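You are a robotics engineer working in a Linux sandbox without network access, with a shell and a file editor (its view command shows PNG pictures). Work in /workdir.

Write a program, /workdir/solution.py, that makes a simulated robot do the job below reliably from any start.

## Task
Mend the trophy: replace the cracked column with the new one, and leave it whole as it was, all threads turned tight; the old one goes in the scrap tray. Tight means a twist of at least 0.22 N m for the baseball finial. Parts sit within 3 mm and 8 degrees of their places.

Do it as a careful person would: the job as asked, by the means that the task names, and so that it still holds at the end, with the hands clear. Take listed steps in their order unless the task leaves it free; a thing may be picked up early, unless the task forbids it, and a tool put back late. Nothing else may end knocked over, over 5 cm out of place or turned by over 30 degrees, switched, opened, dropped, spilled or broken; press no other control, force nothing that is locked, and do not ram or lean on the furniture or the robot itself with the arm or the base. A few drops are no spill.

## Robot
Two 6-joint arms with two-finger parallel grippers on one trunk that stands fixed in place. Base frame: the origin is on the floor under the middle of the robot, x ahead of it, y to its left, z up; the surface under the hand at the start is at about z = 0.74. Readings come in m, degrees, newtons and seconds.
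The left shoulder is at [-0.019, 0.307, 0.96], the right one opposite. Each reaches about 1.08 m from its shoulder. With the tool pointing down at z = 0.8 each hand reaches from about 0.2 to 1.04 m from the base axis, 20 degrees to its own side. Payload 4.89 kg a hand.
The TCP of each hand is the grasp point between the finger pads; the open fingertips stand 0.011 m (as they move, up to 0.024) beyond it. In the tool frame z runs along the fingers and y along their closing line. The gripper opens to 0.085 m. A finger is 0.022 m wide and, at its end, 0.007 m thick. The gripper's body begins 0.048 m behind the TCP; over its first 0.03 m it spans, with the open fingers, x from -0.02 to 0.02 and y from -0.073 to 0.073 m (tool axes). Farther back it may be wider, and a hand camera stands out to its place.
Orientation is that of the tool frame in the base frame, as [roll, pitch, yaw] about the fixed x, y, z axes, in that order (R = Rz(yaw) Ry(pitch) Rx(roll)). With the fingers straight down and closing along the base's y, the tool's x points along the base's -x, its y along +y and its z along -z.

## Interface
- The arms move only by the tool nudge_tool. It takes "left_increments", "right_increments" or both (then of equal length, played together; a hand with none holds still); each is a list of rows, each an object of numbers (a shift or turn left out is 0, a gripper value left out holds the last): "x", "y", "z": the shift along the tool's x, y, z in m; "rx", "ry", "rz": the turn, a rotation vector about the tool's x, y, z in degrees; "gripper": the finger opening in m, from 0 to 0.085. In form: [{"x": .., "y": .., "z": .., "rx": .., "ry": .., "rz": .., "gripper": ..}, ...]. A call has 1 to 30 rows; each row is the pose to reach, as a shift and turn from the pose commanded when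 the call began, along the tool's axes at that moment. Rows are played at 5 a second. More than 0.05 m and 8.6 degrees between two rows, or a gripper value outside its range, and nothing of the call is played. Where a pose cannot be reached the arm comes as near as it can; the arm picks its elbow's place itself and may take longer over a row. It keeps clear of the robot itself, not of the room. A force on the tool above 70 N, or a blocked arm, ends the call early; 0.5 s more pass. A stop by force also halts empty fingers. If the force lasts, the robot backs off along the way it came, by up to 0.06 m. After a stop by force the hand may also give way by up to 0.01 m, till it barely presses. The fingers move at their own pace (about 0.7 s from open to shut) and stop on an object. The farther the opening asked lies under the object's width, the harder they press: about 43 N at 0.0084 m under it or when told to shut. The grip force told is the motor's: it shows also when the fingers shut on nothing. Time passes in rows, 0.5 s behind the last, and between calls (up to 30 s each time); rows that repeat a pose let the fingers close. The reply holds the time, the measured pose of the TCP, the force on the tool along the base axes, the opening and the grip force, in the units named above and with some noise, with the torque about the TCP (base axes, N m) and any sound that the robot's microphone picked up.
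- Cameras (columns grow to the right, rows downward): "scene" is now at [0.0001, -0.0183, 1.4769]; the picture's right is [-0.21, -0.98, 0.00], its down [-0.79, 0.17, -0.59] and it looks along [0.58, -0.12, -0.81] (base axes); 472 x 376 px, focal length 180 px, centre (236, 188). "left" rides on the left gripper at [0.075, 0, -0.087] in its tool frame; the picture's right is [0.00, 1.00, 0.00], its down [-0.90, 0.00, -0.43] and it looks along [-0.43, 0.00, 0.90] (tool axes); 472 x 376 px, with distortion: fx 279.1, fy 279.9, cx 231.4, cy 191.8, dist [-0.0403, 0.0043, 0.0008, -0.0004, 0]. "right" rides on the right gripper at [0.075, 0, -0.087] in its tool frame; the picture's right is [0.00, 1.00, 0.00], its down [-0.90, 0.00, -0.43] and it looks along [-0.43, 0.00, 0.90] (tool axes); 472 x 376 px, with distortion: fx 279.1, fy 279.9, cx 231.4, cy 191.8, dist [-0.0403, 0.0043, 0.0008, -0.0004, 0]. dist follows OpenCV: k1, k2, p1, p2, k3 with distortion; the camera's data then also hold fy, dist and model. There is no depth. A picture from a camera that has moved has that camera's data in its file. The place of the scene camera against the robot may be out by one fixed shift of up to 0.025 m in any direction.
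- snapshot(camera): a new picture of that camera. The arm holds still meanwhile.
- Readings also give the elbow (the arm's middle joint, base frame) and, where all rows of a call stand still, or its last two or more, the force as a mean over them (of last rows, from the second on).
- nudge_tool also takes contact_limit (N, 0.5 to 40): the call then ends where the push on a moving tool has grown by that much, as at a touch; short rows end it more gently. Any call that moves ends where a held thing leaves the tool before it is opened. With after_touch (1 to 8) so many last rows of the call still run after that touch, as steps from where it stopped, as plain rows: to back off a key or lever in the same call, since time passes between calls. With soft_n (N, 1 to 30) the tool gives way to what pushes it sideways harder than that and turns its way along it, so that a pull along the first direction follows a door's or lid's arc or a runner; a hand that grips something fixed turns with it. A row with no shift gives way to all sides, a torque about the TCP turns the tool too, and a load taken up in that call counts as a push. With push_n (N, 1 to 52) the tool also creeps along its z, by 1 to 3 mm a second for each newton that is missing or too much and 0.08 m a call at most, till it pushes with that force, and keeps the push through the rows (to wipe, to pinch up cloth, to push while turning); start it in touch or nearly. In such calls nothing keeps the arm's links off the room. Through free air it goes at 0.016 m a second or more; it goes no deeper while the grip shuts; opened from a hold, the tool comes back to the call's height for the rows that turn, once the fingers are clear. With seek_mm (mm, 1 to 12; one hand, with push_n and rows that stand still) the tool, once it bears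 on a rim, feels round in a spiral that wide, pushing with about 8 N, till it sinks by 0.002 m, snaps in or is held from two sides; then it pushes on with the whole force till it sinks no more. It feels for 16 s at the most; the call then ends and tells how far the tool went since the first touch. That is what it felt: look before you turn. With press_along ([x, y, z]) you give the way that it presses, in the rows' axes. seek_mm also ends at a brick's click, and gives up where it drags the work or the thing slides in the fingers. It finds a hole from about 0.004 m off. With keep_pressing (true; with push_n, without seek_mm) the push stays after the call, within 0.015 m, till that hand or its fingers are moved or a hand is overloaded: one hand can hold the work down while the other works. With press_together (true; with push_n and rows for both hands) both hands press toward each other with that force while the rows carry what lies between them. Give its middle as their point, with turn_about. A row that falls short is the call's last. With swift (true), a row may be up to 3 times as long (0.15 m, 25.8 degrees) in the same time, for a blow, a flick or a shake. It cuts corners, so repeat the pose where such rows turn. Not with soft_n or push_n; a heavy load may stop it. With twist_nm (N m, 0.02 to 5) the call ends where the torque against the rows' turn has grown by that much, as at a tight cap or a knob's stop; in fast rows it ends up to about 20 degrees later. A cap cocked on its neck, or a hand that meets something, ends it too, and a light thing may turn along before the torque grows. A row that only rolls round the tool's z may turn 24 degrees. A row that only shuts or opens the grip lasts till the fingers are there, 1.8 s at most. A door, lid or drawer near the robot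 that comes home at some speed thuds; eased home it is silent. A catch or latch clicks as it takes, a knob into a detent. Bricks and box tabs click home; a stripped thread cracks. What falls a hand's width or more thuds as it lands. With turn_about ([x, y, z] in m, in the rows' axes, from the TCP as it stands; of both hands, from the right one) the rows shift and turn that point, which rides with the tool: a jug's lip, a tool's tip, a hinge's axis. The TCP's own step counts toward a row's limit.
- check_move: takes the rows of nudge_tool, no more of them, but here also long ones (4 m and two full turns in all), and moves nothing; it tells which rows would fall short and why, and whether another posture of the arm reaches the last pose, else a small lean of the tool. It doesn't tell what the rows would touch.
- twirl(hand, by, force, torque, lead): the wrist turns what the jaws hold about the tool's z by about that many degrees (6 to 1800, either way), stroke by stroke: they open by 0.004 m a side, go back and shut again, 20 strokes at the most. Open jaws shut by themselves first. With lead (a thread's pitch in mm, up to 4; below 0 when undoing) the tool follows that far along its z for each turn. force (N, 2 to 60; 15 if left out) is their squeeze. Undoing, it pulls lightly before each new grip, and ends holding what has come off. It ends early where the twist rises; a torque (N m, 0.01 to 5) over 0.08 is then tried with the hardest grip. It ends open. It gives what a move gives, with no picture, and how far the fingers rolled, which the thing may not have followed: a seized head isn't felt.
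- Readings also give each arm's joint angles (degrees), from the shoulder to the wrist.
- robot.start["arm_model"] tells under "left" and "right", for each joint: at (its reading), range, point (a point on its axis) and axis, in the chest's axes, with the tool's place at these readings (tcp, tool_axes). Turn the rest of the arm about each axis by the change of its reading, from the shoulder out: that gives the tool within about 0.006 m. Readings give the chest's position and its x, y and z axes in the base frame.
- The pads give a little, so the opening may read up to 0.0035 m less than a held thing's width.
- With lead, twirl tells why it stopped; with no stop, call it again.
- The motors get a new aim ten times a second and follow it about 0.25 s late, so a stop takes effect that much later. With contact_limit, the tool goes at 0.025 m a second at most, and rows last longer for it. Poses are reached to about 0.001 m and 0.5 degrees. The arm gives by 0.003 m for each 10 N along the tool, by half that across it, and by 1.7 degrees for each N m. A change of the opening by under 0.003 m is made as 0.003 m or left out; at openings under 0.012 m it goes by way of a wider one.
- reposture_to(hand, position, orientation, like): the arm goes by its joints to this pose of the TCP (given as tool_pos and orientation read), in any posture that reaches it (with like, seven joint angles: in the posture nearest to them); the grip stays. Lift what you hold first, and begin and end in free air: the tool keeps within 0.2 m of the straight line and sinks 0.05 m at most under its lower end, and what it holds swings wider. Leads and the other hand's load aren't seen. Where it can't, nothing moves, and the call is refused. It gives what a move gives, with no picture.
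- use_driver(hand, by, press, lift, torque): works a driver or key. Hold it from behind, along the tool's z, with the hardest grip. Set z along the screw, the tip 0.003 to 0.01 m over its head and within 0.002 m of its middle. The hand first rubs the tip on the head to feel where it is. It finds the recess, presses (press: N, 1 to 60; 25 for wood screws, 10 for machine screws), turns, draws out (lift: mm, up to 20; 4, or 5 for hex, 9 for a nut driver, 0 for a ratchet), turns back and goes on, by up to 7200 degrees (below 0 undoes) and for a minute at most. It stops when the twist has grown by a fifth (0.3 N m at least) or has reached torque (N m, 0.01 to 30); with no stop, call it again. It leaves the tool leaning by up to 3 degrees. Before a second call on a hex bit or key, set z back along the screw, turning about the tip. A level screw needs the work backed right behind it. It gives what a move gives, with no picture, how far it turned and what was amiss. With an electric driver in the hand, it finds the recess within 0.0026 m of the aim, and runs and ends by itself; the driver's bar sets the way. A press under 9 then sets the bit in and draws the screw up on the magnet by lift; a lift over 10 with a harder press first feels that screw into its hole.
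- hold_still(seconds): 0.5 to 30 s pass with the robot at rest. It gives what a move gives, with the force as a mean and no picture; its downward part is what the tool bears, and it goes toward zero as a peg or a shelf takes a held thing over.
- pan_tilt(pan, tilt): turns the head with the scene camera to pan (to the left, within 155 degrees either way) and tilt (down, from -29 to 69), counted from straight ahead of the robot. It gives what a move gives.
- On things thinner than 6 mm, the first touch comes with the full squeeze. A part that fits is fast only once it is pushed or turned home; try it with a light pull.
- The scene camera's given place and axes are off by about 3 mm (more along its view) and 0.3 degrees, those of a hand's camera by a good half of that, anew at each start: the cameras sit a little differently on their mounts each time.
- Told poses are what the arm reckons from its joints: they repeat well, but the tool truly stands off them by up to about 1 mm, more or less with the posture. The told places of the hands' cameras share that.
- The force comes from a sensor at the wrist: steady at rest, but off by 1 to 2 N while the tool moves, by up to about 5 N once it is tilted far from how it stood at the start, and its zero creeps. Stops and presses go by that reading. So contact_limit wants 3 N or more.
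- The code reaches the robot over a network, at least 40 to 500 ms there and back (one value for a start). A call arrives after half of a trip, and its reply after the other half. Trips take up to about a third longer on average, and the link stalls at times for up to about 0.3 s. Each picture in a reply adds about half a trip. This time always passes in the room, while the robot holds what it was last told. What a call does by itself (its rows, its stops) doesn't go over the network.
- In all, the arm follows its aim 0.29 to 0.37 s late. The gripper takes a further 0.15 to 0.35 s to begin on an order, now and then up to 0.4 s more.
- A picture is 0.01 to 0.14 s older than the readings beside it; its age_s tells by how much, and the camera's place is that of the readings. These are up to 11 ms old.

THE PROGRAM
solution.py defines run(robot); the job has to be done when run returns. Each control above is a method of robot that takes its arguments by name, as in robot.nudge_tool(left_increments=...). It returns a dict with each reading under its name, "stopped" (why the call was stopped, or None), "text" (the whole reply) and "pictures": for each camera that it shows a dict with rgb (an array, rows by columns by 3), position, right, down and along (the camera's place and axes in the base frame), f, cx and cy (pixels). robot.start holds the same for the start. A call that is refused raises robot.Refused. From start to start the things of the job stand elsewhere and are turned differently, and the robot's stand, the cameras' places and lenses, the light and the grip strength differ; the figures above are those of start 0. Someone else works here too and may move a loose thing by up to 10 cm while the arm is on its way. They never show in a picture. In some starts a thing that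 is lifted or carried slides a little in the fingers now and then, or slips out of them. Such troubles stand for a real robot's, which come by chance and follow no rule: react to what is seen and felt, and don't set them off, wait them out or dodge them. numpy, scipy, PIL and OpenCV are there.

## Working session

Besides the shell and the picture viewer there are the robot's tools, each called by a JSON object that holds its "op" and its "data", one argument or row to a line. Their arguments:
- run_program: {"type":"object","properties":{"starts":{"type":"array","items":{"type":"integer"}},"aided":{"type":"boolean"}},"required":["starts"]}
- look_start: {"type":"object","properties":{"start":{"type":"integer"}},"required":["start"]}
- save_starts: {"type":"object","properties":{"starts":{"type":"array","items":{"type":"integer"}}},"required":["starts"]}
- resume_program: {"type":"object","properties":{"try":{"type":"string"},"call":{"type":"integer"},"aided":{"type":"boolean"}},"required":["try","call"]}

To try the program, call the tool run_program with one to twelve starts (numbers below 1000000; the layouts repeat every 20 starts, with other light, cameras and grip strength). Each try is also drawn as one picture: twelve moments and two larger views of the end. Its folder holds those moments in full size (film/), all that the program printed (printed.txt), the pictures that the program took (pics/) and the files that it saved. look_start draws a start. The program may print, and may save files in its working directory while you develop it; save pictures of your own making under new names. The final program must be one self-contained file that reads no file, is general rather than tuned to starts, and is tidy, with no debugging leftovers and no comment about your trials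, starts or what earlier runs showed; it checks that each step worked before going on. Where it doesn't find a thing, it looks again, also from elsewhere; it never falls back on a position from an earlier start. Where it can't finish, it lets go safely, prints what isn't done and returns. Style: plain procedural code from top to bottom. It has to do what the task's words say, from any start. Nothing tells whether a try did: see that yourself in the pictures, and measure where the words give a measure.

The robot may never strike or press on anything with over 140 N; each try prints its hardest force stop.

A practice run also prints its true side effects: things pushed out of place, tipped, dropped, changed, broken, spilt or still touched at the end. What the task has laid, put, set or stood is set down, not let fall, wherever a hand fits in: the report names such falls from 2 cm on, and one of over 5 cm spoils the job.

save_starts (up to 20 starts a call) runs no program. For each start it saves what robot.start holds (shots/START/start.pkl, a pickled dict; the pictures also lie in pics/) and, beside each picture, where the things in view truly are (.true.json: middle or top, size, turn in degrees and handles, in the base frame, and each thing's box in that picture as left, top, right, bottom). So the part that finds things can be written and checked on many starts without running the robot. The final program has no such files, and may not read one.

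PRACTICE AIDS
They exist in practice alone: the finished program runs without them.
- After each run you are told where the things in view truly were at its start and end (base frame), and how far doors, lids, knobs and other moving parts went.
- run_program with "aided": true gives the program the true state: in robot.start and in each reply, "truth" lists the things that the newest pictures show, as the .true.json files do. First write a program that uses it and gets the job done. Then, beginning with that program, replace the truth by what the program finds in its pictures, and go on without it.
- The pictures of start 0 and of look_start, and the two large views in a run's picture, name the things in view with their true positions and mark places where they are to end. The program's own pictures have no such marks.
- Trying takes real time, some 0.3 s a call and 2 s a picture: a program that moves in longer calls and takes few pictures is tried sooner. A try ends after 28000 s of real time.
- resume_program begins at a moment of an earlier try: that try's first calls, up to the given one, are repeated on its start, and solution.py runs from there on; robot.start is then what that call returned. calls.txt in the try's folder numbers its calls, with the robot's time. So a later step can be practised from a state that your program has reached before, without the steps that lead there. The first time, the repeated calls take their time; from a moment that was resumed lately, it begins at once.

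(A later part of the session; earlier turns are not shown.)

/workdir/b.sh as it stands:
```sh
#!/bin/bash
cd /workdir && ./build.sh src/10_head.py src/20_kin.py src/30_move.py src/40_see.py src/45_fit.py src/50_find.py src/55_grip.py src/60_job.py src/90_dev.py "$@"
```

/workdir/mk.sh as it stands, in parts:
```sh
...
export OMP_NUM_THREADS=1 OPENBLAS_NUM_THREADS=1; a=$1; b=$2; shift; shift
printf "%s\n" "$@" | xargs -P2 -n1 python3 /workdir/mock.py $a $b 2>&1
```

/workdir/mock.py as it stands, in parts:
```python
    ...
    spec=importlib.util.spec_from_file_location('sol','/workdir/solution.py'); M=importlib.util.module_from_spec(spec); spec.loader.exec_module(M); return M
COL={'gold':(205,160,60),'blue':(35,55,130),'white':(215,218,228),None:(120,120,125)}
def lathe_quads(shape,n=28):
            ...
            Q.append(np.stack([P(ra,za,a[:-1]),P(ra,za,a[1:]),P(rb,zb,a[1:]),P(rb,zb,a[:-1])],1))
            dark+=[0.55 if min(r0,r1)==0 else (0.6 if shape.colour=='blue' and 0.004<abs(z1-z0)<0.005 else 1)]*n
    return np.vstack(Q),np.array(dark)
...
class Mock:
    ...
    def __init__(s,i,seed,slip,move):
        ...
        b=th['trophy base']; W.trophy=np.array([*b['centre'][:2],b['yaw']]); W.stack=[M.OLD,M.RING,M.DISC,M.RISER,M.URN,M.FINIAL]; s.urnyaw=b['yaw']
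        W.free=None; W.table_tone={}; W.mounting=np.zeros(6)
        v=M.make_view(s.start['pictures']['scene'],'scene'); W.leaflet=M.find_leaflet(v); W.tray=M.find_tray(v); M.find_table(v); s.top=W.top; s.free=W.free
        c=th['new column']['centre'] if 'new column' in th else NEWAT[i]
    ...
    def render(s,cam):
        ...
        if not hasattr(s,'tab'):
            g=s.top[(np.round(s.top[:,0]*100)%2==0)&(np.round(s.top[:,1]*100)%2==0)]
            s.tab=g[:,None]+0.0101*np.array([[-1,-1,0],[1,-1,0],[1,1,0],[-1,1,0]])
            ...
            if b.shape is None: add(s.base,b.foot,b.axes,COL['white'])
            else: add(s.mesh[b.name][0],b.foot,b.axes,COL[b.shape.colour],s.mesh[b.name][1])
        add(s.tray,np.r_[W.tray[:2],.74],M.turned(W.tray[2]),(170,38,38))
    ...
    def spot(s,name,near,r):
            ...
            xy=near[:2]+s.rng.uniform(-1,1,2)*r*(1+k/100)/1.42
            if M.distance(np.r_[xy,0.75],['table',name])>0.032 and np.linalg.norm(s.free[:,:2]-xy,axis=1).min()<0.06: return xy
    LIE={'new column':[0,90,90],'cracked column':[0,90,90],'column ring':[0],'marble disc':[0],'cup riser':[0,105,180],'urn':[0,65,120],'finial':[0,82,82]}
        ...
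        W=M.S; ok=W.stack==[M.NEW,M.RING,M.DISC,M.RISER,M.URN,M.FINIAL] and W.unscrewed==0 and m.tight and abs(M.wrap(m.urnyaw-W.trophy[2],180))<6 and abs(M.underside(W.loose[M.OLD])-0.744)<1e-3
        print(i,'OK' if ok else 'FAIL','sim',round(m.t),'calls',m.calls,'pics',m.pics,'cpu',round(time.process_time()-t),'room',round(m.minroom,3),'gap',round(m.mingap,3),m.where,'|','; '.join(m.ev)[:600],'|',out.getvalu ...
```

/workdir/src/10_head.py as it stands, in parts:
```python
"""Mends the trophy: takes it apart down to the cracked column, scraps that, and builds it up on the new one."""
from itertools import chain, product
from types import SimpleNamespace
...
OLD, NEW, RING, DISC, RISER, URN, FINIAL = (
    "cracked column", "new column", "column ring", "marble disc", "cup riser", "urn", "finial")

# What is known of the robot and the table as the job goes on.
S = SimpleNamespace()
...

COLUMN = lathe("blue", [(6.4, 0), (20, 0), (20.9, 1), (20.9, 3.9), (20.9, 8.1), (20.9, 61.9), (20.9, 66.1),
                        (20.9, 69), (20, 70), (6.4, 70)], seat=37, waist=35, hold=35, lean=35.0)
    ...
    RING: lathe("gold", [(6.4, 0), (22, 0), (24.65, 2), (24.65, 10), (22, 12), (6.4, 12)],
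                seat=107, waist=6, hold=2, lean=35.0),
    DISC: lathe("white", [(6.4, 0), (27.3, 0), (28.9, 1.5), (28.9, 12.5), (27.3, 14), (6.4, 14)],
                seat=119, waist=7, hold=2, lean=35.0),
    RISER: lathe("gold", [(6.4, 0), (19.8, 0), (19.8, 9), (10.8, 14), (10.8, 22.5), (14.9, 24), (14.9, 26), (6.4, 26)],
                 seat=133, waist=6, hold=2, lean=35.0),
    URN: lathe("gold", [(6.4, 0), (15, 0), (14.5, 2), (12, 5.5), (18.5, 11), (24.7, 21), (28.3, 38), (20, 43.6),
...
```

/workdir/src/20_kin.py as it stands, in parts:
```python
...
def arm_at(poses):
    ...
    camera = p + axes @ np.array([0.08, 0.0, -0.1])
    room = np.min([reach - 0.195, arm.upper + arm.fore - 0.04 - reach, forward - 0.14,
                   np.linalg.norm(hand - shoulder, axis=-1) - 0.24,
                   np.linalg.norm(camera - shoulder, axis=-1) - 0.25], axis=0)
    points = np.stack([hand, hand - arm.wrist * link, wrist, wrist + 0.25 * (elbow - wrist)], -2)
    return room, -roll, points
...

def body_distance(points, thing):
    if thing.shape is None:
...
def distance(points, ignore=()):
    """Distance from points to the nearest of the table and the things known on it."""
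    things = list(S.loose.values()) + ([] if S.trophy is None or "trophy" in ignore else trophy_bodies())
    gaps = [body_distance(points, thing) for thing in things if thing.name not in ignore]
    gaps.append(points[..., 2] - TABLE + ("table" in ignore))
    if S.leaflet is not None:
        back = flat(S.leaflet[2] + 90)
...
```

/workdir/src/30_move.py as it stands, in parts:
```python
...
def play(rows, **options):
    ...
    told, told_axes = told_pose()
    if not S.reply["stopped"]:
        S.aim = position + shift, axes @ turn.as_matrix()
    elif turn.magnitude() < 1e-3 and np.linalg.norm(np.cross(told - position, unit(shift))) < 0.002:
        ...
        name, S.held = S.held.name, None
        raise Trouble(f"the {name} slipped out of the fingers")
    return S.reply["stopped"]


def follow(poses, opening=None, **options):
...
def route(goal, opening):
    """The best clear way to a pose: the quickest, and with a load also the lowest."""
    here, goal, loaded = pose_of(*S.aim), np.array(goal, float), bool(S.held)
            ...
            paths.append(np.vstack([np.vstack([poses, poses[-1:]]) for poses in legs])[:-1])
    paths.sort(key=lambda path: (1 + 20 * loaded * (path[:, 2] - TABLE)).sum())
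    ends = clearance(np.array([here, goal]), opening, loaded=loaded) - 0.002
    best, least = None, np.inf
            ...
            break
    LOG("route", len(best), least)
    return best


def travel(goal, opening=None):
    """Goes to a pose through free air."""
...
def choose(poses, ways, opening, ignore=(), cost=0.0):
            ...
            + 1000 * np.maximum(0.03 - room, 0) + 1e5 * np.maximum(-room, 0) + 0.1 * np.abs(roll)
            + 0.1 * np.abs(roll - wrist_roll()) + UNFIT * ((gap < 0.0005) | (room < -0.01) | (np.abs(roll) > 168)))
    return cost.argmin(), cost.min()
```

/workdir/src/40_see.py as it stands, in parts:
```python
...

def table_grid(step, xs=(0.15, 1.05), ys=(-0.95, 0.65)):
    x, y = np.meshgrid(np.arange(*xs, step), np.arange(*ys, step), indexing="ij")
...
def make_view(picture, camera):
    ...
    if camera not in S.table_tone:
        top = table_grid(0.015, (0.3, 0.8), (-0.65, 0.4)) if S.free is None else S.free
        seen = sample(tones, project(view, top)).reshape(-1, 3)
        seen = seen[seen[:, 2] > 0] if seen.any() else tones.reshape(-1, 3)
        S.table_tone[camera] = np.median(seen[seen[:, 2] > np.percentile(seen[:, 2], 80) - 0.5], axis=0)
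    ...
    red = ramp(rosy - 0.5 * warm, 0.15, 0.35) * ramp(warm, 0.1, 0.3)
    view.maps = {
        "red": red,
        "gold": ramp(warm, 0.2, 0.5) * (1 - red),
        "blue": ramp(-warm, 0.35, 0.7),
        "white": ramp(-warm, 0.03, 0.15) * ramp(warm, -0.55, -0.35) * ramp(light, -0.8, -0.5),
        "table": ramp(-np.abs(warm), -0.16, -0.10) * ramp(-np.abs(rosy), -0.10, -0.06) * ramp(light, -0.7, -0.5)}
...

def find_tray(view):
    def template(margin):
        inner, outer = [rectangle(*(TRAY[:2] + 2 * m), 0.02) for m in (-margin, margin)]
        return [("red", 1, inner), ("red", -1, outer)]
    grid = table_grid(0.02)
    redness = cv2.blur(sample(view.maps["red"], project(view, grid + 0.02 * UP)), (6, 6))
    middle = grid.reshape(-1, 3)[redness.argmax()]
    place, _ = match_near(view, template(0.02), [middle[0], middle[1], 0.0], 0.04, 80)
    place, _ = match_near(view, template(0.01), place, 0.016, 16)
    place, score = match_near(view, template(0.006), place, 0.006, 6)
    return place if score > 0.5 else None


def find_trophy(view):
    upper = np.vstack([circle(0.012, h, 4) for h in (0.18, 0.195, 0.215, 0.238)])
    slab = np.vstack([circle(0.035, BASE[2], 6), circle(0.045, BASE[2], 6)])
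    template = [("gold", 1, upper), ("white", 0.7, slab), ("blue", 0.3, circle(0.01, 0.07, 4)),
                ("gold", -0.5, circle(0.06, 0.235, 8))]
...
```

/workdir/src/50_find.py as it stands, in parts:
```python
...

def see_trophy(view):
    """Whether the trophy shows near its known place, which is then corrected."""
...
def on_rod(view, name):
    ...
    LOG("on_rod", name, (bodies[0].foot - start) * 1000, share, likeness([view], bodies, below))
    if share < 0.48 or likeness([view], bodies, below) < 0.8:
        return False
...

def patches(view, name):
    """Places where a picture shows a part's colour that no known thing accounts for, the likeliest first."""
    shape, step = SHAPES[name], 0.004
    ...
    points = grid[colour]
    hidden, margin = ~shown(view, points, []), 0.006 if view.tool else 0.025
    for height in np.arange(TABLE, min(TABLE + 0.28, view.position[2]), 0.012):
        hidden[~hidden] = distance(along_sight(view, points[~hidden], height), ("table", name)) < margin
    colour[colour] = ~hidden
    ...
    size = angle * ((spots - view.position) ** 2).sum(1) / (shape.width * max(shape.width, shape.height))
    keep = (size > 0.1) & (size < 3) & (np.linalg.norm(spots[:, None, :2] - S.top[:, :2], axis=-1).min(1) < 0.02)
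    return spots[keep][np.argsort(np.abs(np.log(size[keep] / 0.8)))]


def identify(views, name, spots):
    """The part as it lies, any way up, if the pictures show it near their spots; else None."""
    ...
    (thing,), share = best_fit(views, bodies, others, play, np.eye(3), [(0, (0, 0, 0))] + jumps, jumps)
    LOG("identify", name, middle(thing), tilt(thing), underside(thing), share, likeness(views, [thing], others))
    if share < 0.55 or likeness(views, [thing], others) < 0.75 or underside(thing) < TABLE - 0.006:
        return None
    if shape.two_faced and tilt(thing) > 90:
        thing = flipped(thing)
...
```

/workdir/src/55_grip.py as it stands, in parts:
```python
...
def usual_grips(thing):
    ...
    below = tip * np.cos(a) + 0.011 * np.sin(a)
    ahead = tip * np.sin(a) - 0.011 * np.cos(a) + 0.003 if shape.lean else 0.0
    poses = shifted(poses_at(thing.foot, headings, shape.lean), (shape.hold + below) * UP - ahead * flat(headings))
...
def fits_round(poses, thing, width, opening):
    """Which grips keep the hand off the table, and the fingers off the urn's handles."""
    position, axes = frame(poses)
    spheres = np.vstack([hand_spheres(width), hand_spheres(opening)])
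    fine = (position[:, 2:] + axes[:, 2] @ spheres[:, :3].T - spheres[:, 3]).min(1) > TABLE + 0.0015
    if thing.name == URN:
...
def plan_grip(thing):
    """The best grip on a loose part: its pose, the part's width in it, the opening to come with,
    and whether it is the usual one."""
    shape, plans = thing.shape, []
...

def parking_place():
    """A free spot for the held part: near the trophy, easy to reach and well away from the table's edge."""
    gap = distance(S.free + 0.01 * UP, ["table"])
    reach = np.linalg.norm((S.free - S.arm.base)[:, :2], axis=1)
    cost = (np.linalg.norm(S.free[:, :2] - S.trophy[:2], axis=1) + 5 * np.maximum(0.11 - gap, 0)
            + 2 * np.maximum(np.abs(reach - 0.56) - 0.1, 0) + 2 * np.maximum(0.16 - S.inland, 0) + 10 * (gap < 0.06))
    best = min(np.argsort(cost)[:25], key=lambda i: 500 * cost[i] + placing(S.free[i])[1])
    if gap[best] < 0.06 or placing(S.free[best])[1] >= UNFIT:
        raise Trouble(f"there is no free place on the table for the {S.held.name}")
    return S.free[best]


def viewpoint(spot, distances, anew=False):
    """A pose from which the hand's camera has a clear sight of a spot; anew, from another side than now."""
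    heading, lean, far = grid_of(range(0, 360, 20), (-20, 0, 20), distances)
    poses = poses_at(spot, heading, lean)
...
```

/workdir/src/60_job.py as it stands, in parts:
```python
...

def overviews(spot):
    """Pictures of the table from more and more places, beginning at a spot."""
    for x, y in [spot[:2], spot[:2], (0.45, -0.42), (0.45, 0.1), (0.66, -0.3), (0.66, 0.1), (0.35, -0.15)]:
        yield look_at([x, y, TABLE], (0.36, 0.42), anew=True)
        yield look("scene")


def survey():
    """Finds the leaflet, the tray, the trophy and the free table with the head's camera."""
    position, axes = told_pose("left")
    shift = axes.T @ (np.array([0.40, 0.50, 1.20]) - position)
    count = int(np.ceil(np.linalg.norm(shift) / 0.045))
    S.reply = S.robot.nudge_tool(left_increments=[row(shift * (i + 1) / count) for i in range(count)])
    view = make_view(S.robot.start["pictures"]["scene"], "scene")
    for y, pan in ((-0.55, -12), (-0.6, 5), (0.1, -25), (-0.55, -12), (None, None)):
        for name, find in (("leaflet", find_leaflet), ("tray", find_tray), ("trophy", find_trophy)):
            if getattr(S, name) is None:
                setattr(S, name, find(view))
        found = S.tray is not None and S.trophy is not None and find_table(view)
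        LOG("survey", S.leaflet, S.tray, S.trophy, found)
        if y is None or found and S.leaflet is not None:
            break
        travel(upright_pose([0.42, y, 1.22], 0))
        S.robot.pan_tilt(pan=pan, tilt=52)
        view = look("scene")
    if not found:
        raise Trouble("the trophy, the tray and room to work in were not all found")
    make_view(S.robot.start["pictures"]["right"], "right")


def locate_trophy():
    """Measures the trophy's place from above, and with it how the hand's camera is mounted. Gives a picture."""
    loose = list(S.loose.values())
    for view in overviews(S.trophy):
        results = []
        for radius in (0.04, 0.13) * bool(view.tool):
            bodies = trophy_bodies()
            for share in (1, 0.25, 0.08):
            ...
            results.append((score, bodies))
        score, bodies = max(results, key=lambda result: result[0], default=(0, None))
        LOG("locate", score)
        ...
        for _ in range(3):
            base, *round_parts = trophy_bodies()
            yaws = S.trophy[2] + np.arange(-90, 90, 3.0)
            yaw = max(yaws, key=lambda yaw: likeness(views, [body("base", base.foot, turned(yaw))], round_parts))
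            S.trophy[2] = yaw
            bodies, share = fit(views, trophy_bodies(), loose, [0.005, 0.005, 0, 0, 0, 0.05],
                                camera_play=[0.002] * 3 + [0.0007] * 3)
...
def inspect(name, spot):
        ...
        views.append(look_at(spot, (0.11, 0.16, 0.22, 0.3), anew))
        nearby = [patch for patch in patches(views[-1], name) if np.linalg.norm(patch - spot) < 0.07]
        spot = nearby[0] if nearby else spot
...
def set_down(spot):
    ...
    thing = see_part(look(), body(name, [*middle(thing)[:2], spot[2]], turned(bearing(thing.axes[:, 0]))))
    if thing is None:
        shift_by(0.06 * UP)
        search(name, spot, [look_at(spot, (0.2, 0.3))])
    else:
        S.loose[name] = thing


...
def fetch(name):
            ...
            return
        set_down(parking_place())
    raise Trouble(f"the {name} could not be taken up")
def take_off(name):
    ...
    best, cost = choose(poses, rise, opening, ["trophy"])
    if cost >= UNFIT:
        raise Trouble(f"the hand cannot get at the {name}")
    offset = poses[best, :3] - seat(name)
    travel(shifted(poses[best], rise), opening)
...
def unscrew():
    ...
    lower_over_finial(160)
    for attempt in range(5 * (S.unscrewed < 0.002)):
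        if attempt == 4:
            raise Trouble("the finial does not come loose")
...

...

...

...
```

View /workdir/my/cols.png

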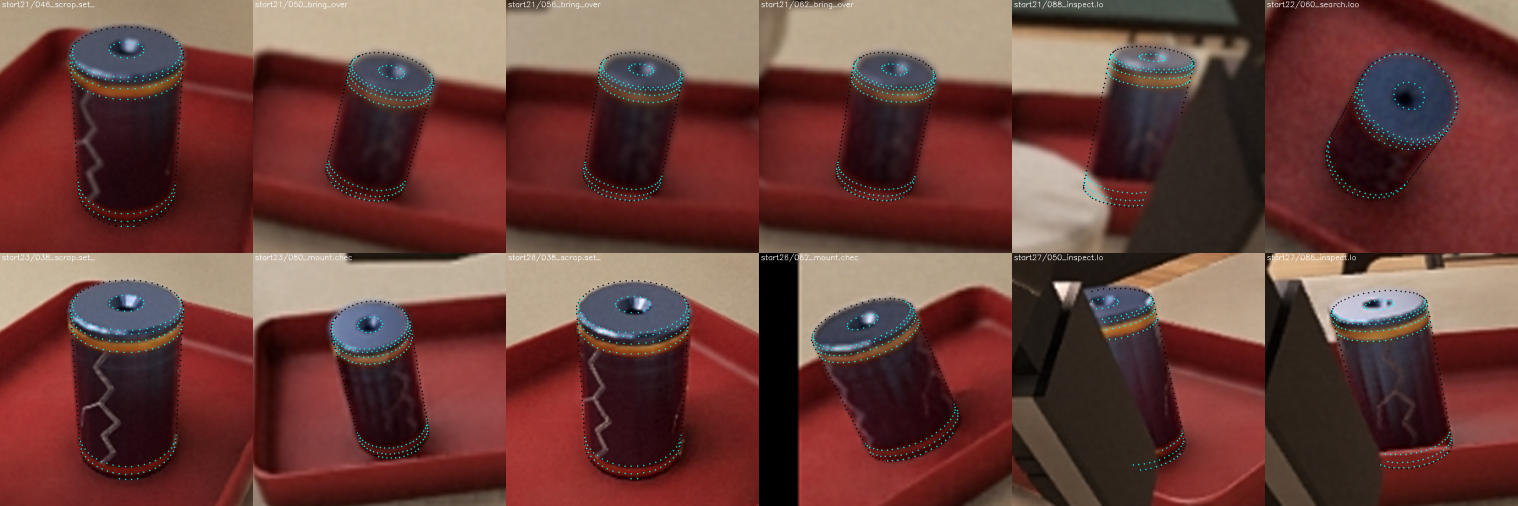

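```bash
cd /workdir; cat > ed.py <<'E'
def sub(f,a,b,n=1):
    f='/workdir/src/'+f if not f.startswith('/') else f
    s=open(f).read(); assert s.count(a)>=1,(f,a); assert n!=1 or s.count(a)==1,(f,a,s.count(a)); open(f,'w').write(s.replace(a,b))
def func(f,name,text):
    """replaces a top-level function"""
    import re
    f='/workdir/src/'+f; s=open(f).read()
    m=re.search(r'^def '+name+r'\(.*?(?=^def |^# -----|\Z)',s,re.S|re.M); assert m,(f,name)
    tail=m.group(0)[len(m.group(0).rstrip('\n')):]
    open(f,'w').write(s[:m.start()]+(text.strip('\n')+tail if text else '')+s[m.end():])
E
python3 - <<'E'
from ed import *
# ---- head
sub('10_head.py','from itertools import chain, product','from collections import Counter\nfrom itertools import product')
sub('10_head.py','''    "cracked column", "new column", "column ring", "marble disc", "cup riser", "urn", "finial")
''','''    "cracked column", "new column", "column ring", "marble disc", "cup riser", "urn", "finial")
WHOLE = [NEW, RING, DISC, RISER, URN, FINIAL]
''')
sub('10_head.py','COLUMN = lathe("blue"','COLUMN = lathe("dark"')
sub('10_head.py','seat=107, waist=6, hold=2, lean=35.0','seat=107, waist=6, lean=27.0')
sub('10_head.py','seat=119, waist=7, hold=2, lean=35.0','seat=119, waist=7, lean=27.0')
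sub('10_head.py','seat=133, waist=6, hold=2, lean=35.0','seat=133, waist=6, lean=27.0')
# ---- kin
sub('20_kin.py','''    room = np.min([reach - 0.195, arm.upper + arm.fore - 0.04 - reach, forward - 0.14,
                   np.linalg.norm(hand - shoulder, axis=-1) - 0.24,
                   np.linalg.norm(camera - shoulder, axis=-1) - 0.25], axis=0)
''','''    left_arm = [np.linalg.norm(q[..., :2] - [0.06, 0.25], axis=-1) - 0.26 for q in (hand, hand - arm.wrist * link, camera)]
    room = np.min([reach - 0.195, arm.upper + arm.fore - 0.04 - reach, forward - 0.14,
                   np.linalg.norm(hand - shoulder, axis=-1) - 0.24,
                   np.linalg.norm(camera - shoulder, axis=-1) - 0.25, *left_arm], axis=0)
''')
func('20_kin.py','body_distance','''
def inland(points):
    """How far points lie inside the table's edge."""
    return -np.maximum(*box_gaps(points, S.table, TOP)[:2])


def body_distance(points, thing):
    if thing.shape is None:
        return solid_distance(*box_gaps(points, S.trophy, BASE))
    x, y, z = np.moveaxis((points - thing.foot) @ thing.axes, -1, 0)
    half = thing.shape.height / 2
    gap = solid_distance(np.hypot(x, y) - thing.shape.width / 2, np.abs(z - half) - half)
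    if thing.name == URN:
        gap = np.minimum(gap, solid_distance(np.abs(x) - 0.046, np.abs(y) - 0.005, np.abs(z - 0.025) - 0.014))
    return gap
''')
sub('20_kin.py','''    """Distance from points to the nearest of the table and the things known on it."""
''','''    """Distance from points to the nearest of the table, the things known on it, the walls behind it and
    to its right, and the robot's stand."""
    x, y, z = np.moveaxis(points, -1, 0)
''')
sub('20_kin.py','''    gaps.append(points[..., 2] - TABLE + ("table" in ignore))
''','''    gaps += [z - TABLE + ("table" in ignore), solid_distance(x - 0.17, z - 0.81)]
    if S.table is not None:
        gaps += [S.table[0] + TOP[0] / 2 + 0.03 - x, y - S.table[1] + TOP[1] / 2 + 0.2]
''')
open('/workdir/src/20_kin.py','a').write('''

def ill_fame(poses):
    """For each pose: how near (0 to 1) it is to one in which something went wrong."""
    gaps = poses[..., None, :] - np.reshape(S.blocked, (-1, 6))
    far = np.hypot(np.linalg.norm(gaps[..., :3], axis=-1) / 0.08, np.linalg.norm(wrap(gaps[..., 3:]), axis=-1) / 60)
    return (1 - far).max(-1, initial=0)
''')
sub('20_kin.py','ill_fame','near_mishap')
# ---- move
sub('30_move.py','''    if not S.reply["stopped"]:
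        S.aim''','''    short = "out of reach" in S.reply["text"]
    if short:
        S.aim = told, told_axes
    elif not S.reply["stopped"]:
        S.aim''')
sub('30_move.py','''        raise Trouble(f"the {name} slipped out of the fingers")
''','''        raise Trouble(f"the {name} slipped out of the fingers")
    if short:
        raise Trouble("the arm fell short of a pose")
''')
sub('30_move.py','''    """The best clear way to a pose: the quickest, and with a load also the lowest."""''',
'''    """The best clear way to a pose: the quickest, and with a load also low and well over the table."""''')
sub('30_move.py','''    paths.sort(key=lambda path: (1 + 20 * loaded * (path[:, 2] - TABLE)).sum())
''','''    def effort(path):
        risk = path[:, 2] - TABLE + 2 * np.maximum(0.12 - inland(path[:, :3]), 0) if loaded else 0
        return (1 + 20 * risk + 20 * near_mishap(path)).sum()
    paths.sort(key=effort)
''')
sub('30_move.py','''    LOG("route", len(best), least)
''','''    LOG("route", len(best), least)
    if least > 0.03:
        S.blocked.append(goal)
        raise Trouble("the arm has no clear way")
''')
sub('30_move.py','''            + 0.1 * np.abs(roll - wrist_roll()) + UNFIT * ((gap < 0.0005) | (room < -0.01) | (np.abs(roll) > 168)))''',
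'''            + 0.1 * np.abs(roll - wrist_roll()) + 400 * near_mishap(paths).max(0)
            + UNFIT * ((gap < 0.0005) | (room < -0.01) | (np.abs(roll) > 168)))''')
# ---- see
func('40_see.py','table_grid','''
def table_grid(step):
    """Points on the table's top; before its place is known, on the part that is always ahead of the robot."""
    low, high = ((0.3, -0.65), (0.8, 0.4)) if S.table is None else (S.table - TOP / 2, S.table + TOP / 2)
    x, y = np.meshgrid(np.arange(low[0], high[0], step), np.arange(low[1], high[1], step), indexing="ij")
    return np.stack([x, y, np.full_like(x, TABLE)], -1)
''')
sub('40_see.py','''        top = table_grid(0.015, (0.3, 0.8), (-0.65, 0.4)) if S.free is None else S.free
        seen = sample(tones, project(view, top)).reshape(-1, 3)
''','''        top = table_grid(0.015)
        top = top if S.table is None else top[(distance(top, ["table"]) > 0.08) & (inland(top) > 0.06)]
        seen = sample(tones, project(view, top)).reshape(-1, 3)
''')
sub('40_see.py','''    view.maps = {
        "red": red,
        "gold": ramp(warm, 0.2, 0.5) * (1 - red),
        "blue": ramp(-warm, 0.35, 0.7),
''','''    gold = ramp(warm, 0.2, 0.5) * (1 - red)
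    view.maps = {
        "red": red,
        "gold": gold,
        "blue": ramp(-warm, 0.65, 0.85),
        "dark": np.maximum(ramp(-warm, 0.35, 0.7), ramp(-light - (warm + rosy) / 3, 0.35, 0.7) * (1 - gold)),
''')
sub('40_see.py','("blue", 0.3, circle','("dark", 0.3, circle')
func('40_see.py','find_tray','''
def find_tray(view):
    def template(margin):
        inner, outer = [rectangle(*(TRAY[:2] + 2 * m), 0.02) for m in (-margin, margin)]
        return [("red", 1, inner), ("red", -1, outer)]
    grid = table_grid(0.02)
    redness = cv2.blur(sample(view.maps["red"], project(view, grid + 0.02 * UP)), (6, 6))
    x, y, _ = grid.reshape(-1, 3)[redness.argmax()]
    results = []
    for yaw in (0.0, 45.0, 90.0, 135.0):
        place = x, y, yaw
        for margin, radius, turn in ((0.02, 0.04, 20), (0.01, 0.016, 12), (0.006, 0.006, 6)):
            place, score = match_near(view, template(margin), place, radius, turn)
        results.append((score, place))
    score, place = max(results, key=lambda result: result[0])
    return place if score > 0.5 else None
''')
# ---- find
func('50_find.py','see_trophy','''
def turn_base(views, turns):
    """Corrects the trophy's yaw by one of some turns, if the pictures show its base."""
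    others = others_than(views[0], trophy_bodies()[:1])
    scores = [likeness(views, [body("base", seat("rod"), turned(S.trophy[2] + turn))], others) for turn in turns]
    if max(scores) > 0.9:
        S.trophy[2] += turns[np.argmax(scores)]


def see_trophy(view):
    """Whether the trophy shows near its known place, which is then corrected."""
    turn_base([view], np.arange(-30, 31, 2.0))
    bodies = trophy_bodies()
    others = others_than(view, bodies)
    bodies, share = fit([view], slide([view], bodies, others, 0.009)[0], others, [0.002, 0.002, 0, 0, 0, 0.01])
    LOG("see_trophy", (bodies[0].foot[:2] - S.trophy[:2]) * 1000, bearing(bodies[0].axes[:, 0]), share, likeness([view], bodies, others))
    if share < 0.52 or likeness([view], bodies, others) < 0.7:
        return False
    note_trophy(bodies)
    return True
''')
sub('50_find.py','likeness([view], bodies, below) < 0.8','likeness([view], bodies, below) < 0.45')
sub('50_find.py','''def patches(view, name):
    """Places where a picture shows a part's colour that no known thing accounts for, the likeliest first."""''',
'''def patches(view, name, spot):
    """Places where a picture shows a part's colour that no known thing accounts for; first those that are
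    of the right size and near a spot."""''')
sub('50_find.py','''    hidden, margin = ~shown(view, points, []), 0.006 if view.tool else 0.025
''','''    hidden = ~shown(view, points, [])
''')
sub('50_find.py','("table", name)) < margin','("table", name)) < 0.006')
sub('50_find.py','''    keep = (size > 0.1) & (size < 3) & (np.linalg.norm(spots[:, None, :2] - S.top[:, :2], axis=-1).min(1) < 0.02)
    return spots[keep][np.argsort(np.abs(np.log(size[keep] / 0.8)))]''',
'''    doubt = np.abs(np.log(size / 0.8)) + 4 * np.linalg.norm(spots[:, :2] - spot[:2], axis=1)
    return [spots[i] for i in np.argsort(doubt) if 0.1 < size[i] < 3 and inland(spots[i]) > 0.01]''')
sub('50_find.py','''    LOG("identify", name, middle(thing), tilt(thing), underside(thing), share, likeness(views, [thing], others))
    if share < 0.55 or likeness(views, [thing], others) < 0.75 or underside(thing) < TABLE - 0.006:
        return None
''','''    LOG("identify", name, middle(thing), tilt(thing), underside(thing), share, likeness(views, [thing], others), blueness(views, thing))
    if share < 0.55 or likeness(views, [thing], others) < 0.95 or underside(thing) < TABLE - 0.006:
        return None
    if name == OLD and blueness(views, thing) > 0.2 or name == NEW and blueness(views, thing) < 0.03:
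        return None
''')
sub('50_find.py','''def identify(views''','''def blueness(views, thing):
    """The share of a part's surface that is deep blue, as the new column is and the faded one is not."""
    points = [circle(radius, height, 24) for radius, height in zip(thing.shape.radii[::9], thing.shape.heights[::9])]
    points = thing.foot + np.vstack(points) @ thing.axes.T
    blue = [sample(view.maps["blue"], project(view, points))[shown(view, points, [thing])] for view in views]
    return np.concatenate([*blue, [0]]).mean()


def identify(views''')
# ---- grip
sub('55_grip.py','- 0.011 * np.cos(a) + 0.003 if shape.lean','- 0.011 * np.cos(a) + 0.0055 if shape.lean')
sub('55_grip.py','''    """Which grips keep the hand off the table, and the fingers off the urn's handles."""''','''    """Which grips keep the hand above the table, and the fingers off the urn's handles."""''')
sub('55_grip.py','.min(1) > TABLE + 0.0015','.min(1) > TABLE - 0.0005')
sub('55_grip.py','''    and whether it is the usual one."""''','''    and whether it is the usual one. None if the fingers cannot get at the part."""''')
sub('55_grip.py','''    if cost >= UNFIT:
        raise Trouble(f"the fingers cannot get at the {thing.name}")
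    return plan''','''    return plan if cost < UNFIT else None''')
func('55_grip.py','parking_place','''
def parking_place():
    """A free spot for the held part: near the trophy, easy to reach and well away from the table's edge."""
    spots = table_grid(0.02).reshape(-1, 3)
    gap = np.minimum(distance(spots + 0.01 * UP, ["table"]), inland(spots))
    reach = np.linalg.norm((spots - S.arm.base)[:, :2], axis=1)
    cost = (np.linalg.norm(spots[:, :2] - S.trophy[:2], axis=1) + 5 * np.maximum(0.11 - gap, 0) + 10 * (gap < 0.06)
            + 2 * np.maximum(np.abs(reach - 0.56) - 0.1, 0) + 2 * np.maximum(0.16 - inland(spots), 0))
    for pose in S.blocked:
        cost += 0.3 * (np.linalg.norm(spots - pose[:3], axis=1) < 0.1)
    best = min(np.argsort(cost)[:25], key=lambda i: 500 * cost[i] + placing(spots[i])[1])
    if gap[best] < 0.06 or placing(spots[best])[1] >= UNFIT:
        raise Trouble(f"there is no free place on the table for the {S.held.name}")
    return spots[best]
''')
# ---- job
func('60_job.py','overviews','''
def overviews(spot):
    """Pictures of a spot from two sides, and then of the whole table, going outward from there."""
    places = [S.table[:2] + place for place in product((-0.17, 0.08), (-0.42, -0.14, 0.14, 0.42))]
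    places.sort(key=lambda place: np.linalg.norm(place - spot[:2]))
    for number, (x, y) in enumerate([spot[:2]] * 2 + places):
        yield look_at([x, y, TABLE], (0.36, 0.42), anew=number == 1)
''')
func('60_job.py','survey','''
def survey():
    """Parks the left arm, and finds the table and what stands on it with the head's camera."""
    position, axes = told_pose("left")
    shift = axes.T @ (np.array([0.40, 0.50, 1.20]) - position)
    count = int(np.ceil(np.linalg.norm(shift) / 0.045))
    S.reply = S.robot.nudge_tool(left_increments=[row(shift * (i + 1) / count) for i in range(count)])
    finders = {"table": find_table, "leaflet": find_leaflet, "tray": find_tray, "trophy": find_trophy}
    view = make_view(S.robot.start["pictures"]["scene"], "scene")
    for y, pan in ((-0.55, -12), (-0.6, 5), (0.1, -25), (-0.55, -12), (None, None)):
        for name in list(finders):
            setattr(S, name, finders[name](view))
            if getattr(S, name) is not None:
                del finders[name]
        LOG("survey", S.table, S.leaflet, S.tray, S.trophy)
        if y is None or not finders:
            break
        travel(upright_pose([0.42, y, 1.22], 0))
        S.reply = S.robot.pan_tilt(pan=pan, tilt=52)
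        view = look("scene")
    for name in set(finders) - {"leaflet"}:
        raise Trouble(f"the {name} was not found")
    make_view(S.robot.start["pictures"]["right"], "right")
    rough = S.trophy.copy()
    locate_trophy()
    offset = np.append((S.trophy - rough)[:2], 0)  # by this much the head's camera is out
    for place in (S.table, S.leaflet, S.tray):
        if place is not None and np.linalg.norm(offset) < 0.04:
            place += offset
''')
sub('60_job.py','''        for radius in (0.04, 0.13) * bool(view.tool):''','''        for radius in (0.04, 0.13):''')
sub('60_job.py','''key=lambda result: result[0], default=(0, None))''','''key=lambda result: result[0])''')
sub('60_job.py','''            base, *round_parts = trophy_bodies()
            yaws = S.trophy[2] + np.arange(-90, 90, 3.0)
            yaw = max(yaws, key=lambda yaw: likeness(views, [body("base", base.foot, turned(yaw))], round_parts))
            S.trophy[2] = yaw
''','''            turn_base(views, np.arange(-90, 90, 3.0))
''')
sub('60_job.py','patches(views[-1], name) if','patches(views[-1], name, spot) if')
func('60_job.py','search','''
def search(name):
    """Finds a part whose place is not known, beginning where it went missing."""
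    tried = []
    on_base = [seat("cup") + side * 0.045 * flat(S.trophy[2]) + 0.045 * UP for side in (-1, 1)]
    for number, view in enumerate(overviews(S.spot)):
        for patch in patches(view, name, S.spot)[:3] + on_base * (number == 1 and S.mishaps > 0):
            if all(np.linalg.norm(patch - other) > 0.025 for other in tried):
                tried.append(patch)
                if inspect(name, patch):
                    return
    raise Trouble(f"the {name} was not found")
''')
sub('60_job.py','''    if thing is None:
        shift_by(0.06 * UP)
        search(name, spot, [look_at(spot, (0.2, 0.3))])
    else:
        S.loose[name] = thing
''','''    if thing is None:
        raise Trouble(f"the {name} does not stand where it was set down")
    S.loose[name] = thing
''')
func('60_job.py','fetch','''
def take_up(name):
    """Lifts a loose part. Tells whether it is held in the usual grip."""
    for _ in range(4):
        plan = plan_grip(S.loose[name])
        if plan is None:
            gaps = {other: body_distance(middle(S.loose[name]), S.loose[other]) for other in S.loose if other != name}
            S.obstacle = min((other for other in gaps if gaps[other] < 0.1), key=gaps.get, default=None)
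            raise Trouble(f"the fingers cannot get at the {name}")
        pose, width, opening, usual = plan
        way = APPROACH * frame(pose)[1][:, 2]
        travel(shifted(pose, -way), opening)
        moved, twist = check_loose(name)
        if np.linalg.norm(moved) < 0.008 and twist < 5:
            break
    else:
        raise Trouble(f"the {name} does not lie still")
    pose = shifted(pose, moved)
    trim(pose[:3] - way)
    shift_by(0.4 * way)
    left = feel(pose[:3] - told_pose()[0], 6)
    if np.linalg.norm(check_loose(name)[0]) > 0.005 or left > 0.004:
        raise Trouble(f"the fingers do not go round the {name}")
    trim(pose[:3])
    grasp(S.loose.pop(name), width)
    shift_by(0.04 * UP, 0.01)
    see_held(look())
    return usual


def fetch(name):
    """Takes up a loose part, upright and in the usual grip. One that lies otherwise is first stood up."""
    for _ in range(5):
        if take_up(name):
            return
        set_down(parking_place())
    raise Trouble(f"the {name} does not get upright")
''')
sub('60_job.py','''    for attempt in range(5 * (S.unscrewed < 0.002)):
        if attempt == 4:
            raise Trouble("the finial does not come loose")
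''','''    for attempt in range(5 * S.tight):
        if attempt == 4:
            raise Trouble("the finial does not come loose")
''')
sub('60_job.py','''        loose = np.mean(twists(-8, 3)) < 0.22
        let_go_finial()
        if loose:
            break
''','''        S.tight = bool(np.mean(twists(-8, 3)) > 0.22)
        let_go_finial()
        if not S.tight:
            break
''')
sub('60_job.py','def tighten():','def screw_home():')
sub('60_job.py','''            open_to(0.085)
            shift_by(0.05 * UP)
''','''            S.tight = True
            open_to(0.085)
            shift_by(0.05 * UP)
''')
s=open('/workdir/src/60_job.py').read()
i=s.index('def in_tray'); j=s.index('def back_off'); k=s.index('def regroup')
s=s[:i]+'''def scrapped():
    thing = S.loose.get(OLD)
    return bool(thing) and max(box_gaps(middle(thing), S.tray, TRAY)[:2]) < -0.015 and underside(thing) < TABLE + 0.012


def lost_parts():
    return [name for name in [OLD] + WHOLE if name not in S.stack and name not in S.loose]


def clear_away(name):
    """Takes the uppermost part off the trophy and stands it on the table."""
    unscrew() if name == FINIAL else take_off(name)
    set_down(parking_place())


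def move_aside(name):
    """Moves a loose part that lies in the way of another."""
    S.obstacle = None
    take_up(name)
    set_down(parking_place())


def scrap(name):
    """Stands the cracked column in the tray."""
    locate_tray()
    take_off(name) if name in S.stack else fetch(name)
    set_down(np.array([*S.tray[:2], TABLE + TRAY_FLOOR]))


def check_seated(name, slack):
    """Makes sure that a part sits in its place, and that the urn's handles lie along the base."""
    view = check_trophy()
    if not on_rod(view, name):
        raise Trouble(f"the {name} is not seen in its place")
    if URN in S.stack:
        urn = body(URN, seat(URN), turned(S.trophy[2]))
        if abs(wrap(bearing(with_handles([view], urn, others_than(view, [urn])).axes[:, 0]) - S.trophy[2])) > slack:
            S.unwanted = URN
            raise Trouble("the urn's handles do not lie along the base")


def mount(name):
    """Puts the next part on the trophy."""
    S.unwanted = None
    fetch(name)
    if name == FINIAL:
        start_thread()
    else:
        put_on(name)
        check_seated(name, 4.5)


def tighten(name):
    """Turns the finial tight, and makes sure that it has come down onto the urn."""
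    screw_home()
    check_seated(name, 6.5)
    if S.unscrewed > 0.0025:
        S.unwanted = name
        raise Trouble("the finial got tight before it was home")


'''+s[j:k]+'''def regroup(name):
    """After a mishap with a part: gets clear, and finds out anew how the trophy stands."""
    back_off()
    view = look_at(seat("rod") + 0.1 * UP, (0.2, 0.24))
    S.stack += [lost for lost in lost_parts() if on_rod(view, lost)][:1]
    if not see_trophy(view):
        view = locate_trophy()
    if S.stack[-1:] == [name] and not on_rod(view, name):
        S.stack.pop()
    S.in_doubt = None


def next_step():
    """The step that comes next as things stand, and the part that it is about."""
    if S.in_doubt:
        return regroup, S.in_doubt
    if lost_parts():
        return search, lost_parts()[0]
    if S.obstacle:
        return move_aside, S.obstacle
    if S.unwanted in S.stack and S.stack[-1] != OLD:
        return clear_away, S.stack[-1]
    if not scrapped():
        return scrap, OLD
    if S.stack != WHOLE:
        return mount, WHOLE[len(S.stack)]
    if not S.tight:
        return tighten, FINIAL
    return None, None


def mend():
    """Does step after step until the job is done or one of them has failed too often."""
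    failures = Counter()
    S.spot = S.trophy
    while True:
        step, name = next_step()
        if step is None:
            return
        LOG("STEP", step.__name__, name)
        try:
            step(name)
        except Trouble as trouble:
            print(f"Mishap: {trouble}.")
            LOG("TROUBLE", trouble)
            failures[step, name] += 1
            if failures[step, name] > (2 if step is search else 7):
                raise
            if step not in (regroup, search):
                S.spot = told_pose()[0]
            S.blocked = S.blocked[-5:] + [pose_of(*told_pose())]
            S.in_doubt, S.mishaps = name, S.mishaps + 1


def run(robot):
    S.robot, S.reply = robot, robot.start
    S.arm, S.aim = measure_arm(robot.start), told_pose()
    position, axes = camera_of(robot.start["pictures"]["right"])
    S.camera = S.aim[1].T @ (position - S.aim[0]), S.aim[1].T @ axes
    S.mounting, S.table_tone, S.blocked, S.mishaps = np.zeros(6), {}, [], 0
    S.table = S.leaflet = S.tray = S.trophy = S.held = S.in_doubt = S.obstacle = None
    S.stack, S.loose, S.unwanted = [OLD] + WHOLE[1:], {}, OLD
    S.tight, S.unscrewed = True, 0.0

    try:
        survey()
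        mend()
        print("The trophy is mended, and the cracked column is in the scrap tray.")
    except Trouble as trouble:
        undone = ["scrapping the cracked column"] * (not scrapped())
        undone += [f"mounting the {name}" for name in WHOLE if name not in S.stack or OLD in S.stack]
        print(f"Stopped: {trouble}. Not done: {', '.join(undone + ['the last tightening and check'])}.")
    for _ in range(3):
        try:
            back_off()
            shift_by(max(TABLE + 0.38 - told_pose()[0][2], 0.001) * UP)
            return
        except Trouble as trouble:
            print(f"The hand did not get clear: {trouble}.")
'''
open('/workdir/src/60_job.py','w').write(s)
# mock
sub('/workdir/mock.py','W.free=None; W.table_tone={}','W.table=W.leaflet=W.tray=None; W.loose={}; W.table_tone={}')
sub('/workdir/mock.py','''W.leaflet=M.find_leaflet(v); W.tray=M.find_tray(v); M.find_table(v); s.top=W.top; s.free=W.free''','''W.table=M.find_table(v); W.leaflet=M.find_leaflet(v); W.tray=M.find_tray(v)''')
sub('/workdir/mock.py','''            g=s.top[(np.round(s.top[:,0]*100)%2==0)&(np.round(s.top[:,1]*100)%2==0)]''','''            g=M.table_grid(0.02).reshape(-1,3)+[0.01,0.01,0]''')
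sub('/workdir/mock.py','''np.linalg.norm(s.free[:,:2]-xy,axis=1).min()<0.06''','''M.inland(np.r_[xy,0.75])>0.04''')
sub('/workdir/mock.py',"COL={'gold':(205,160,60),'blue':(35,55,130)","COL={'gold':(205,160,60),'dark':(35,55,130)")
sub('/workdir/mock.py',"shape.colour=='blue'","shape.colour=='dark'")
sub('/workdir/mock.py',"COL[b.shape.colour],s.mesh","(62,72,92) if b.name==M.OLD else COL[b.shape.colour],s.mesh")
sub('/workdir/mock.py',"'Mishap with the '","'Mishap: the '")
E
./b.sh; ./mk.sh 0 0 0 1 12 13
```

```text
1716 solution.py
0 OK sim 636 calls 271 pics 75 cpu 32 room -0.003 gap 0.003 217 |  | done 
1 OK sim 644 calls 275 pics 75 cpu 32 room -0.012 gap 0.003 218 |  | done 
12 OK sim 643 calls 273 pics 75 cpu 32 room 0.017 gap 0.003 228 |  | done 
13 OK sim 651 calls 275 pics 80 cpu 39 room -0.01 gap 0.003 245 |  | done 
```

```bash
cd /workdir; cat > t18.py <<'E'
from v2 import *
import collections,vis0
# scene finders
errs=[]
for i in range(20):
    vars(S).clear(); S.table=S.leaflet=S.tray=S.trophy=None; S.loose={}; S.table_tone={}
    v=make_view(vis0.start(i)['pictures']['scene'],'scene'); th=vis0.things(i)
    S.table=find_table(v); t=find_tray(v); b=find_trophy(v); l=find_leaflet(v)
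    errs.append([*(t[:2]-th['scrap']['top'][:2])*1000,wrap(t[2]-th['scrap']['yaw'],180),*(b[:2]-th['trophy base']['centre'][:2])*1000,wrap(b[2]-th['trophy base']['yaw'],180),l is None])
print(np.round(errs).astype(int).T)
out=[]
for f in sorted(glob.glob('runs/011*/*locate_tray*.pkl')):
    v=get(f); t=find_tray(v); T=v.T.get('scrap')
    out.append((*((t[:2]-T['top'][:2])*1000).round().astype(int).tolist(),int(wrap(t[2]-T['yaw'],180))) if t is not None and T else None)
print(out)
for f in sorted(glob.glob('runs/011*/*scrap.set_down_right_cracked*.pkl')):
    v=get(f); spot=np.array([*S.tray[:2],TABLE+TRAY_FLOOR]); around = spot + circle(0.04, 0, 24)
    around = around[shown(view:=v, around, [in_hand(*view.tool)])]
    print(len(around),(sample(view.maps["red"], project(view, around)) < 0.3).sum(),end=' | ')
print()
# patch recall
R=collections.defaultdict(list)
for f in sorted(glob.glob('runs/011*/*_right_none.pkl')):
    if not re.search('look_at|locate',f) or 'start32' in f: continue
    v=get(f); loose=dict(S.loose)
    for n in [OLD]+WHOLE:
        t=v.T.get(n)
        if not t or t['centre'][2]>0.79: continue
        c=np.array(t['centre']); S.loose={k:x for k,x in loose.items() if k!=n}
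        if not shown(v,c+0.02*np.vstack([np.eye(3),-np.eye(3)[:2]]),others_than(v,[body(n,c)])).all() or np.linalg.norm(c-v.position)>0.65: continue
        P=patches(v,n,c+[0.05,0.05,0]); d=[np.linalg.norm((p-c)[:2]) for p in P]
        rank=next((k for k,x in enumerate(d) if x<0.025),-1)
        R[n].append((rank,len(P),min(d,default=1),f))
for n,x in R.items():
    a=np.array([r[:3] for r in x]); print(n,len(a),'missed',(a[:,0]<0).sum(),'rank>0',(a[:,0]>0).sum(),'mean count',a[:,1].mean().round(1),'err',np.percentile(a[a[:,0]>=0,2],[50,95]).round(3),[r[3][9:20] for r in x if r[0]<0][:8])
E
python3 t18.py
```

```text
[[  8  -1 -13  -8   2  -3 -10   5 -10  -1  -7 -13   8  -6  -8   0 -18   4
   11 -15]
 [  7   4   1 -16  -9  12  -5   4  13  -8  -6   8 -13   0 -12   6  -5  -3
    3  12]
 [  0  -1   2  -1   1  -1  -1   0  -1  -1   0  -1   2   0   0   2   2   2
   -1   0]
 [  3  -3 -14  -5  -3  -2  -9   0 -12   0 -12 -19  11  -7 -12   1 -18   0
   12 -12]
 [  8  11   6  -9   1  18  -1  12  13  -3  -2  12  -4   0  -5  11  -3  -1
    6  17]
 [  3   1   1   2   7  -2   3   4   2   5   1   3   2   0   2   2  -1  -1
    0   2]
 [  0   0   0   0   0   0   0   0   0   0   0   0   0   0   0   0   0   0
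    0   0]]
[(2, 2, 0), (-5, -9, -1), (1, 0, -1), (1, 3, 0), (2, 2, -1), (2, 2, 0), (3, 1, -1), (0, 3, -1), (3, -1, -1), (0, 2, -1), (0, 0, -1), (0, 0, 0), (2, 0, 1), (0, 2, 0)]
19 0 | 20 0 | 20 0 | 20 0 | 19 0 | 19 0 | 19 0 | 20 0 | 20 0 | 20 0 | 20 0 | 20 0 | 20 0 | 
new column 68 missed 2 rank>0 0 mean count 2.8 err [0.012 0.022] ['start24/003', 'start29/004']
finial 36 missed 0 rank>0 1 mean count 1.3 err [0.004 0.013] []
urn 45 missed 0 rank>0 0 mean count 1.2 err [0.007 0.012] []
cup riser 32 missed 2 rank>0 0 mean count 1.0 err [0.003 0.012] ['start21/089', 'start21/093']
cracked column 19 missed 3 rank>0 4 mean count 3.8 err [0.014 0.024] ['start27/078', 'start27/081', 'start28/073']
column ring 12 missed 0 rank>0 0 mean count 1.1 err [0.002 0.004] []
marble disc 11 missed 1 rank>0 0 mean count 1.7 err [0.003 0.006] ['start20/068']
```

```bash
cd /workdir; cat > t19.py <<'E'
from v2 import *
ims=[]
n=NEW
for f in sorted(glob.glob('runs/011*/001*.pkl')):
    v=get(f); b=v.T['trophy base']; S.trophy=np.array([*b['centre'][:2],b['yaw']])
    P=patches(v,n,S.trophy); im=np.ascontiguousarray(v.rgb[...,::-1]); m=v.maps[SHAPES[n].colour]>0.4
    im[m]=im[m]//2+np.array([100,0,100],np.uint8)
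    for k,p in enumerate(P):
        q=project(v,p).astype(int); cv2.circle(im,tuple(q),9,(0,255,0),2); cv2.putText(im,str(k),tuple(q+9),0,0.6,(0,255,255),2)
    ims.append(im)
sheet(ims,'my/cols.png',4,0.8)
E
python3 t19.py
```

```text
(no output)
```

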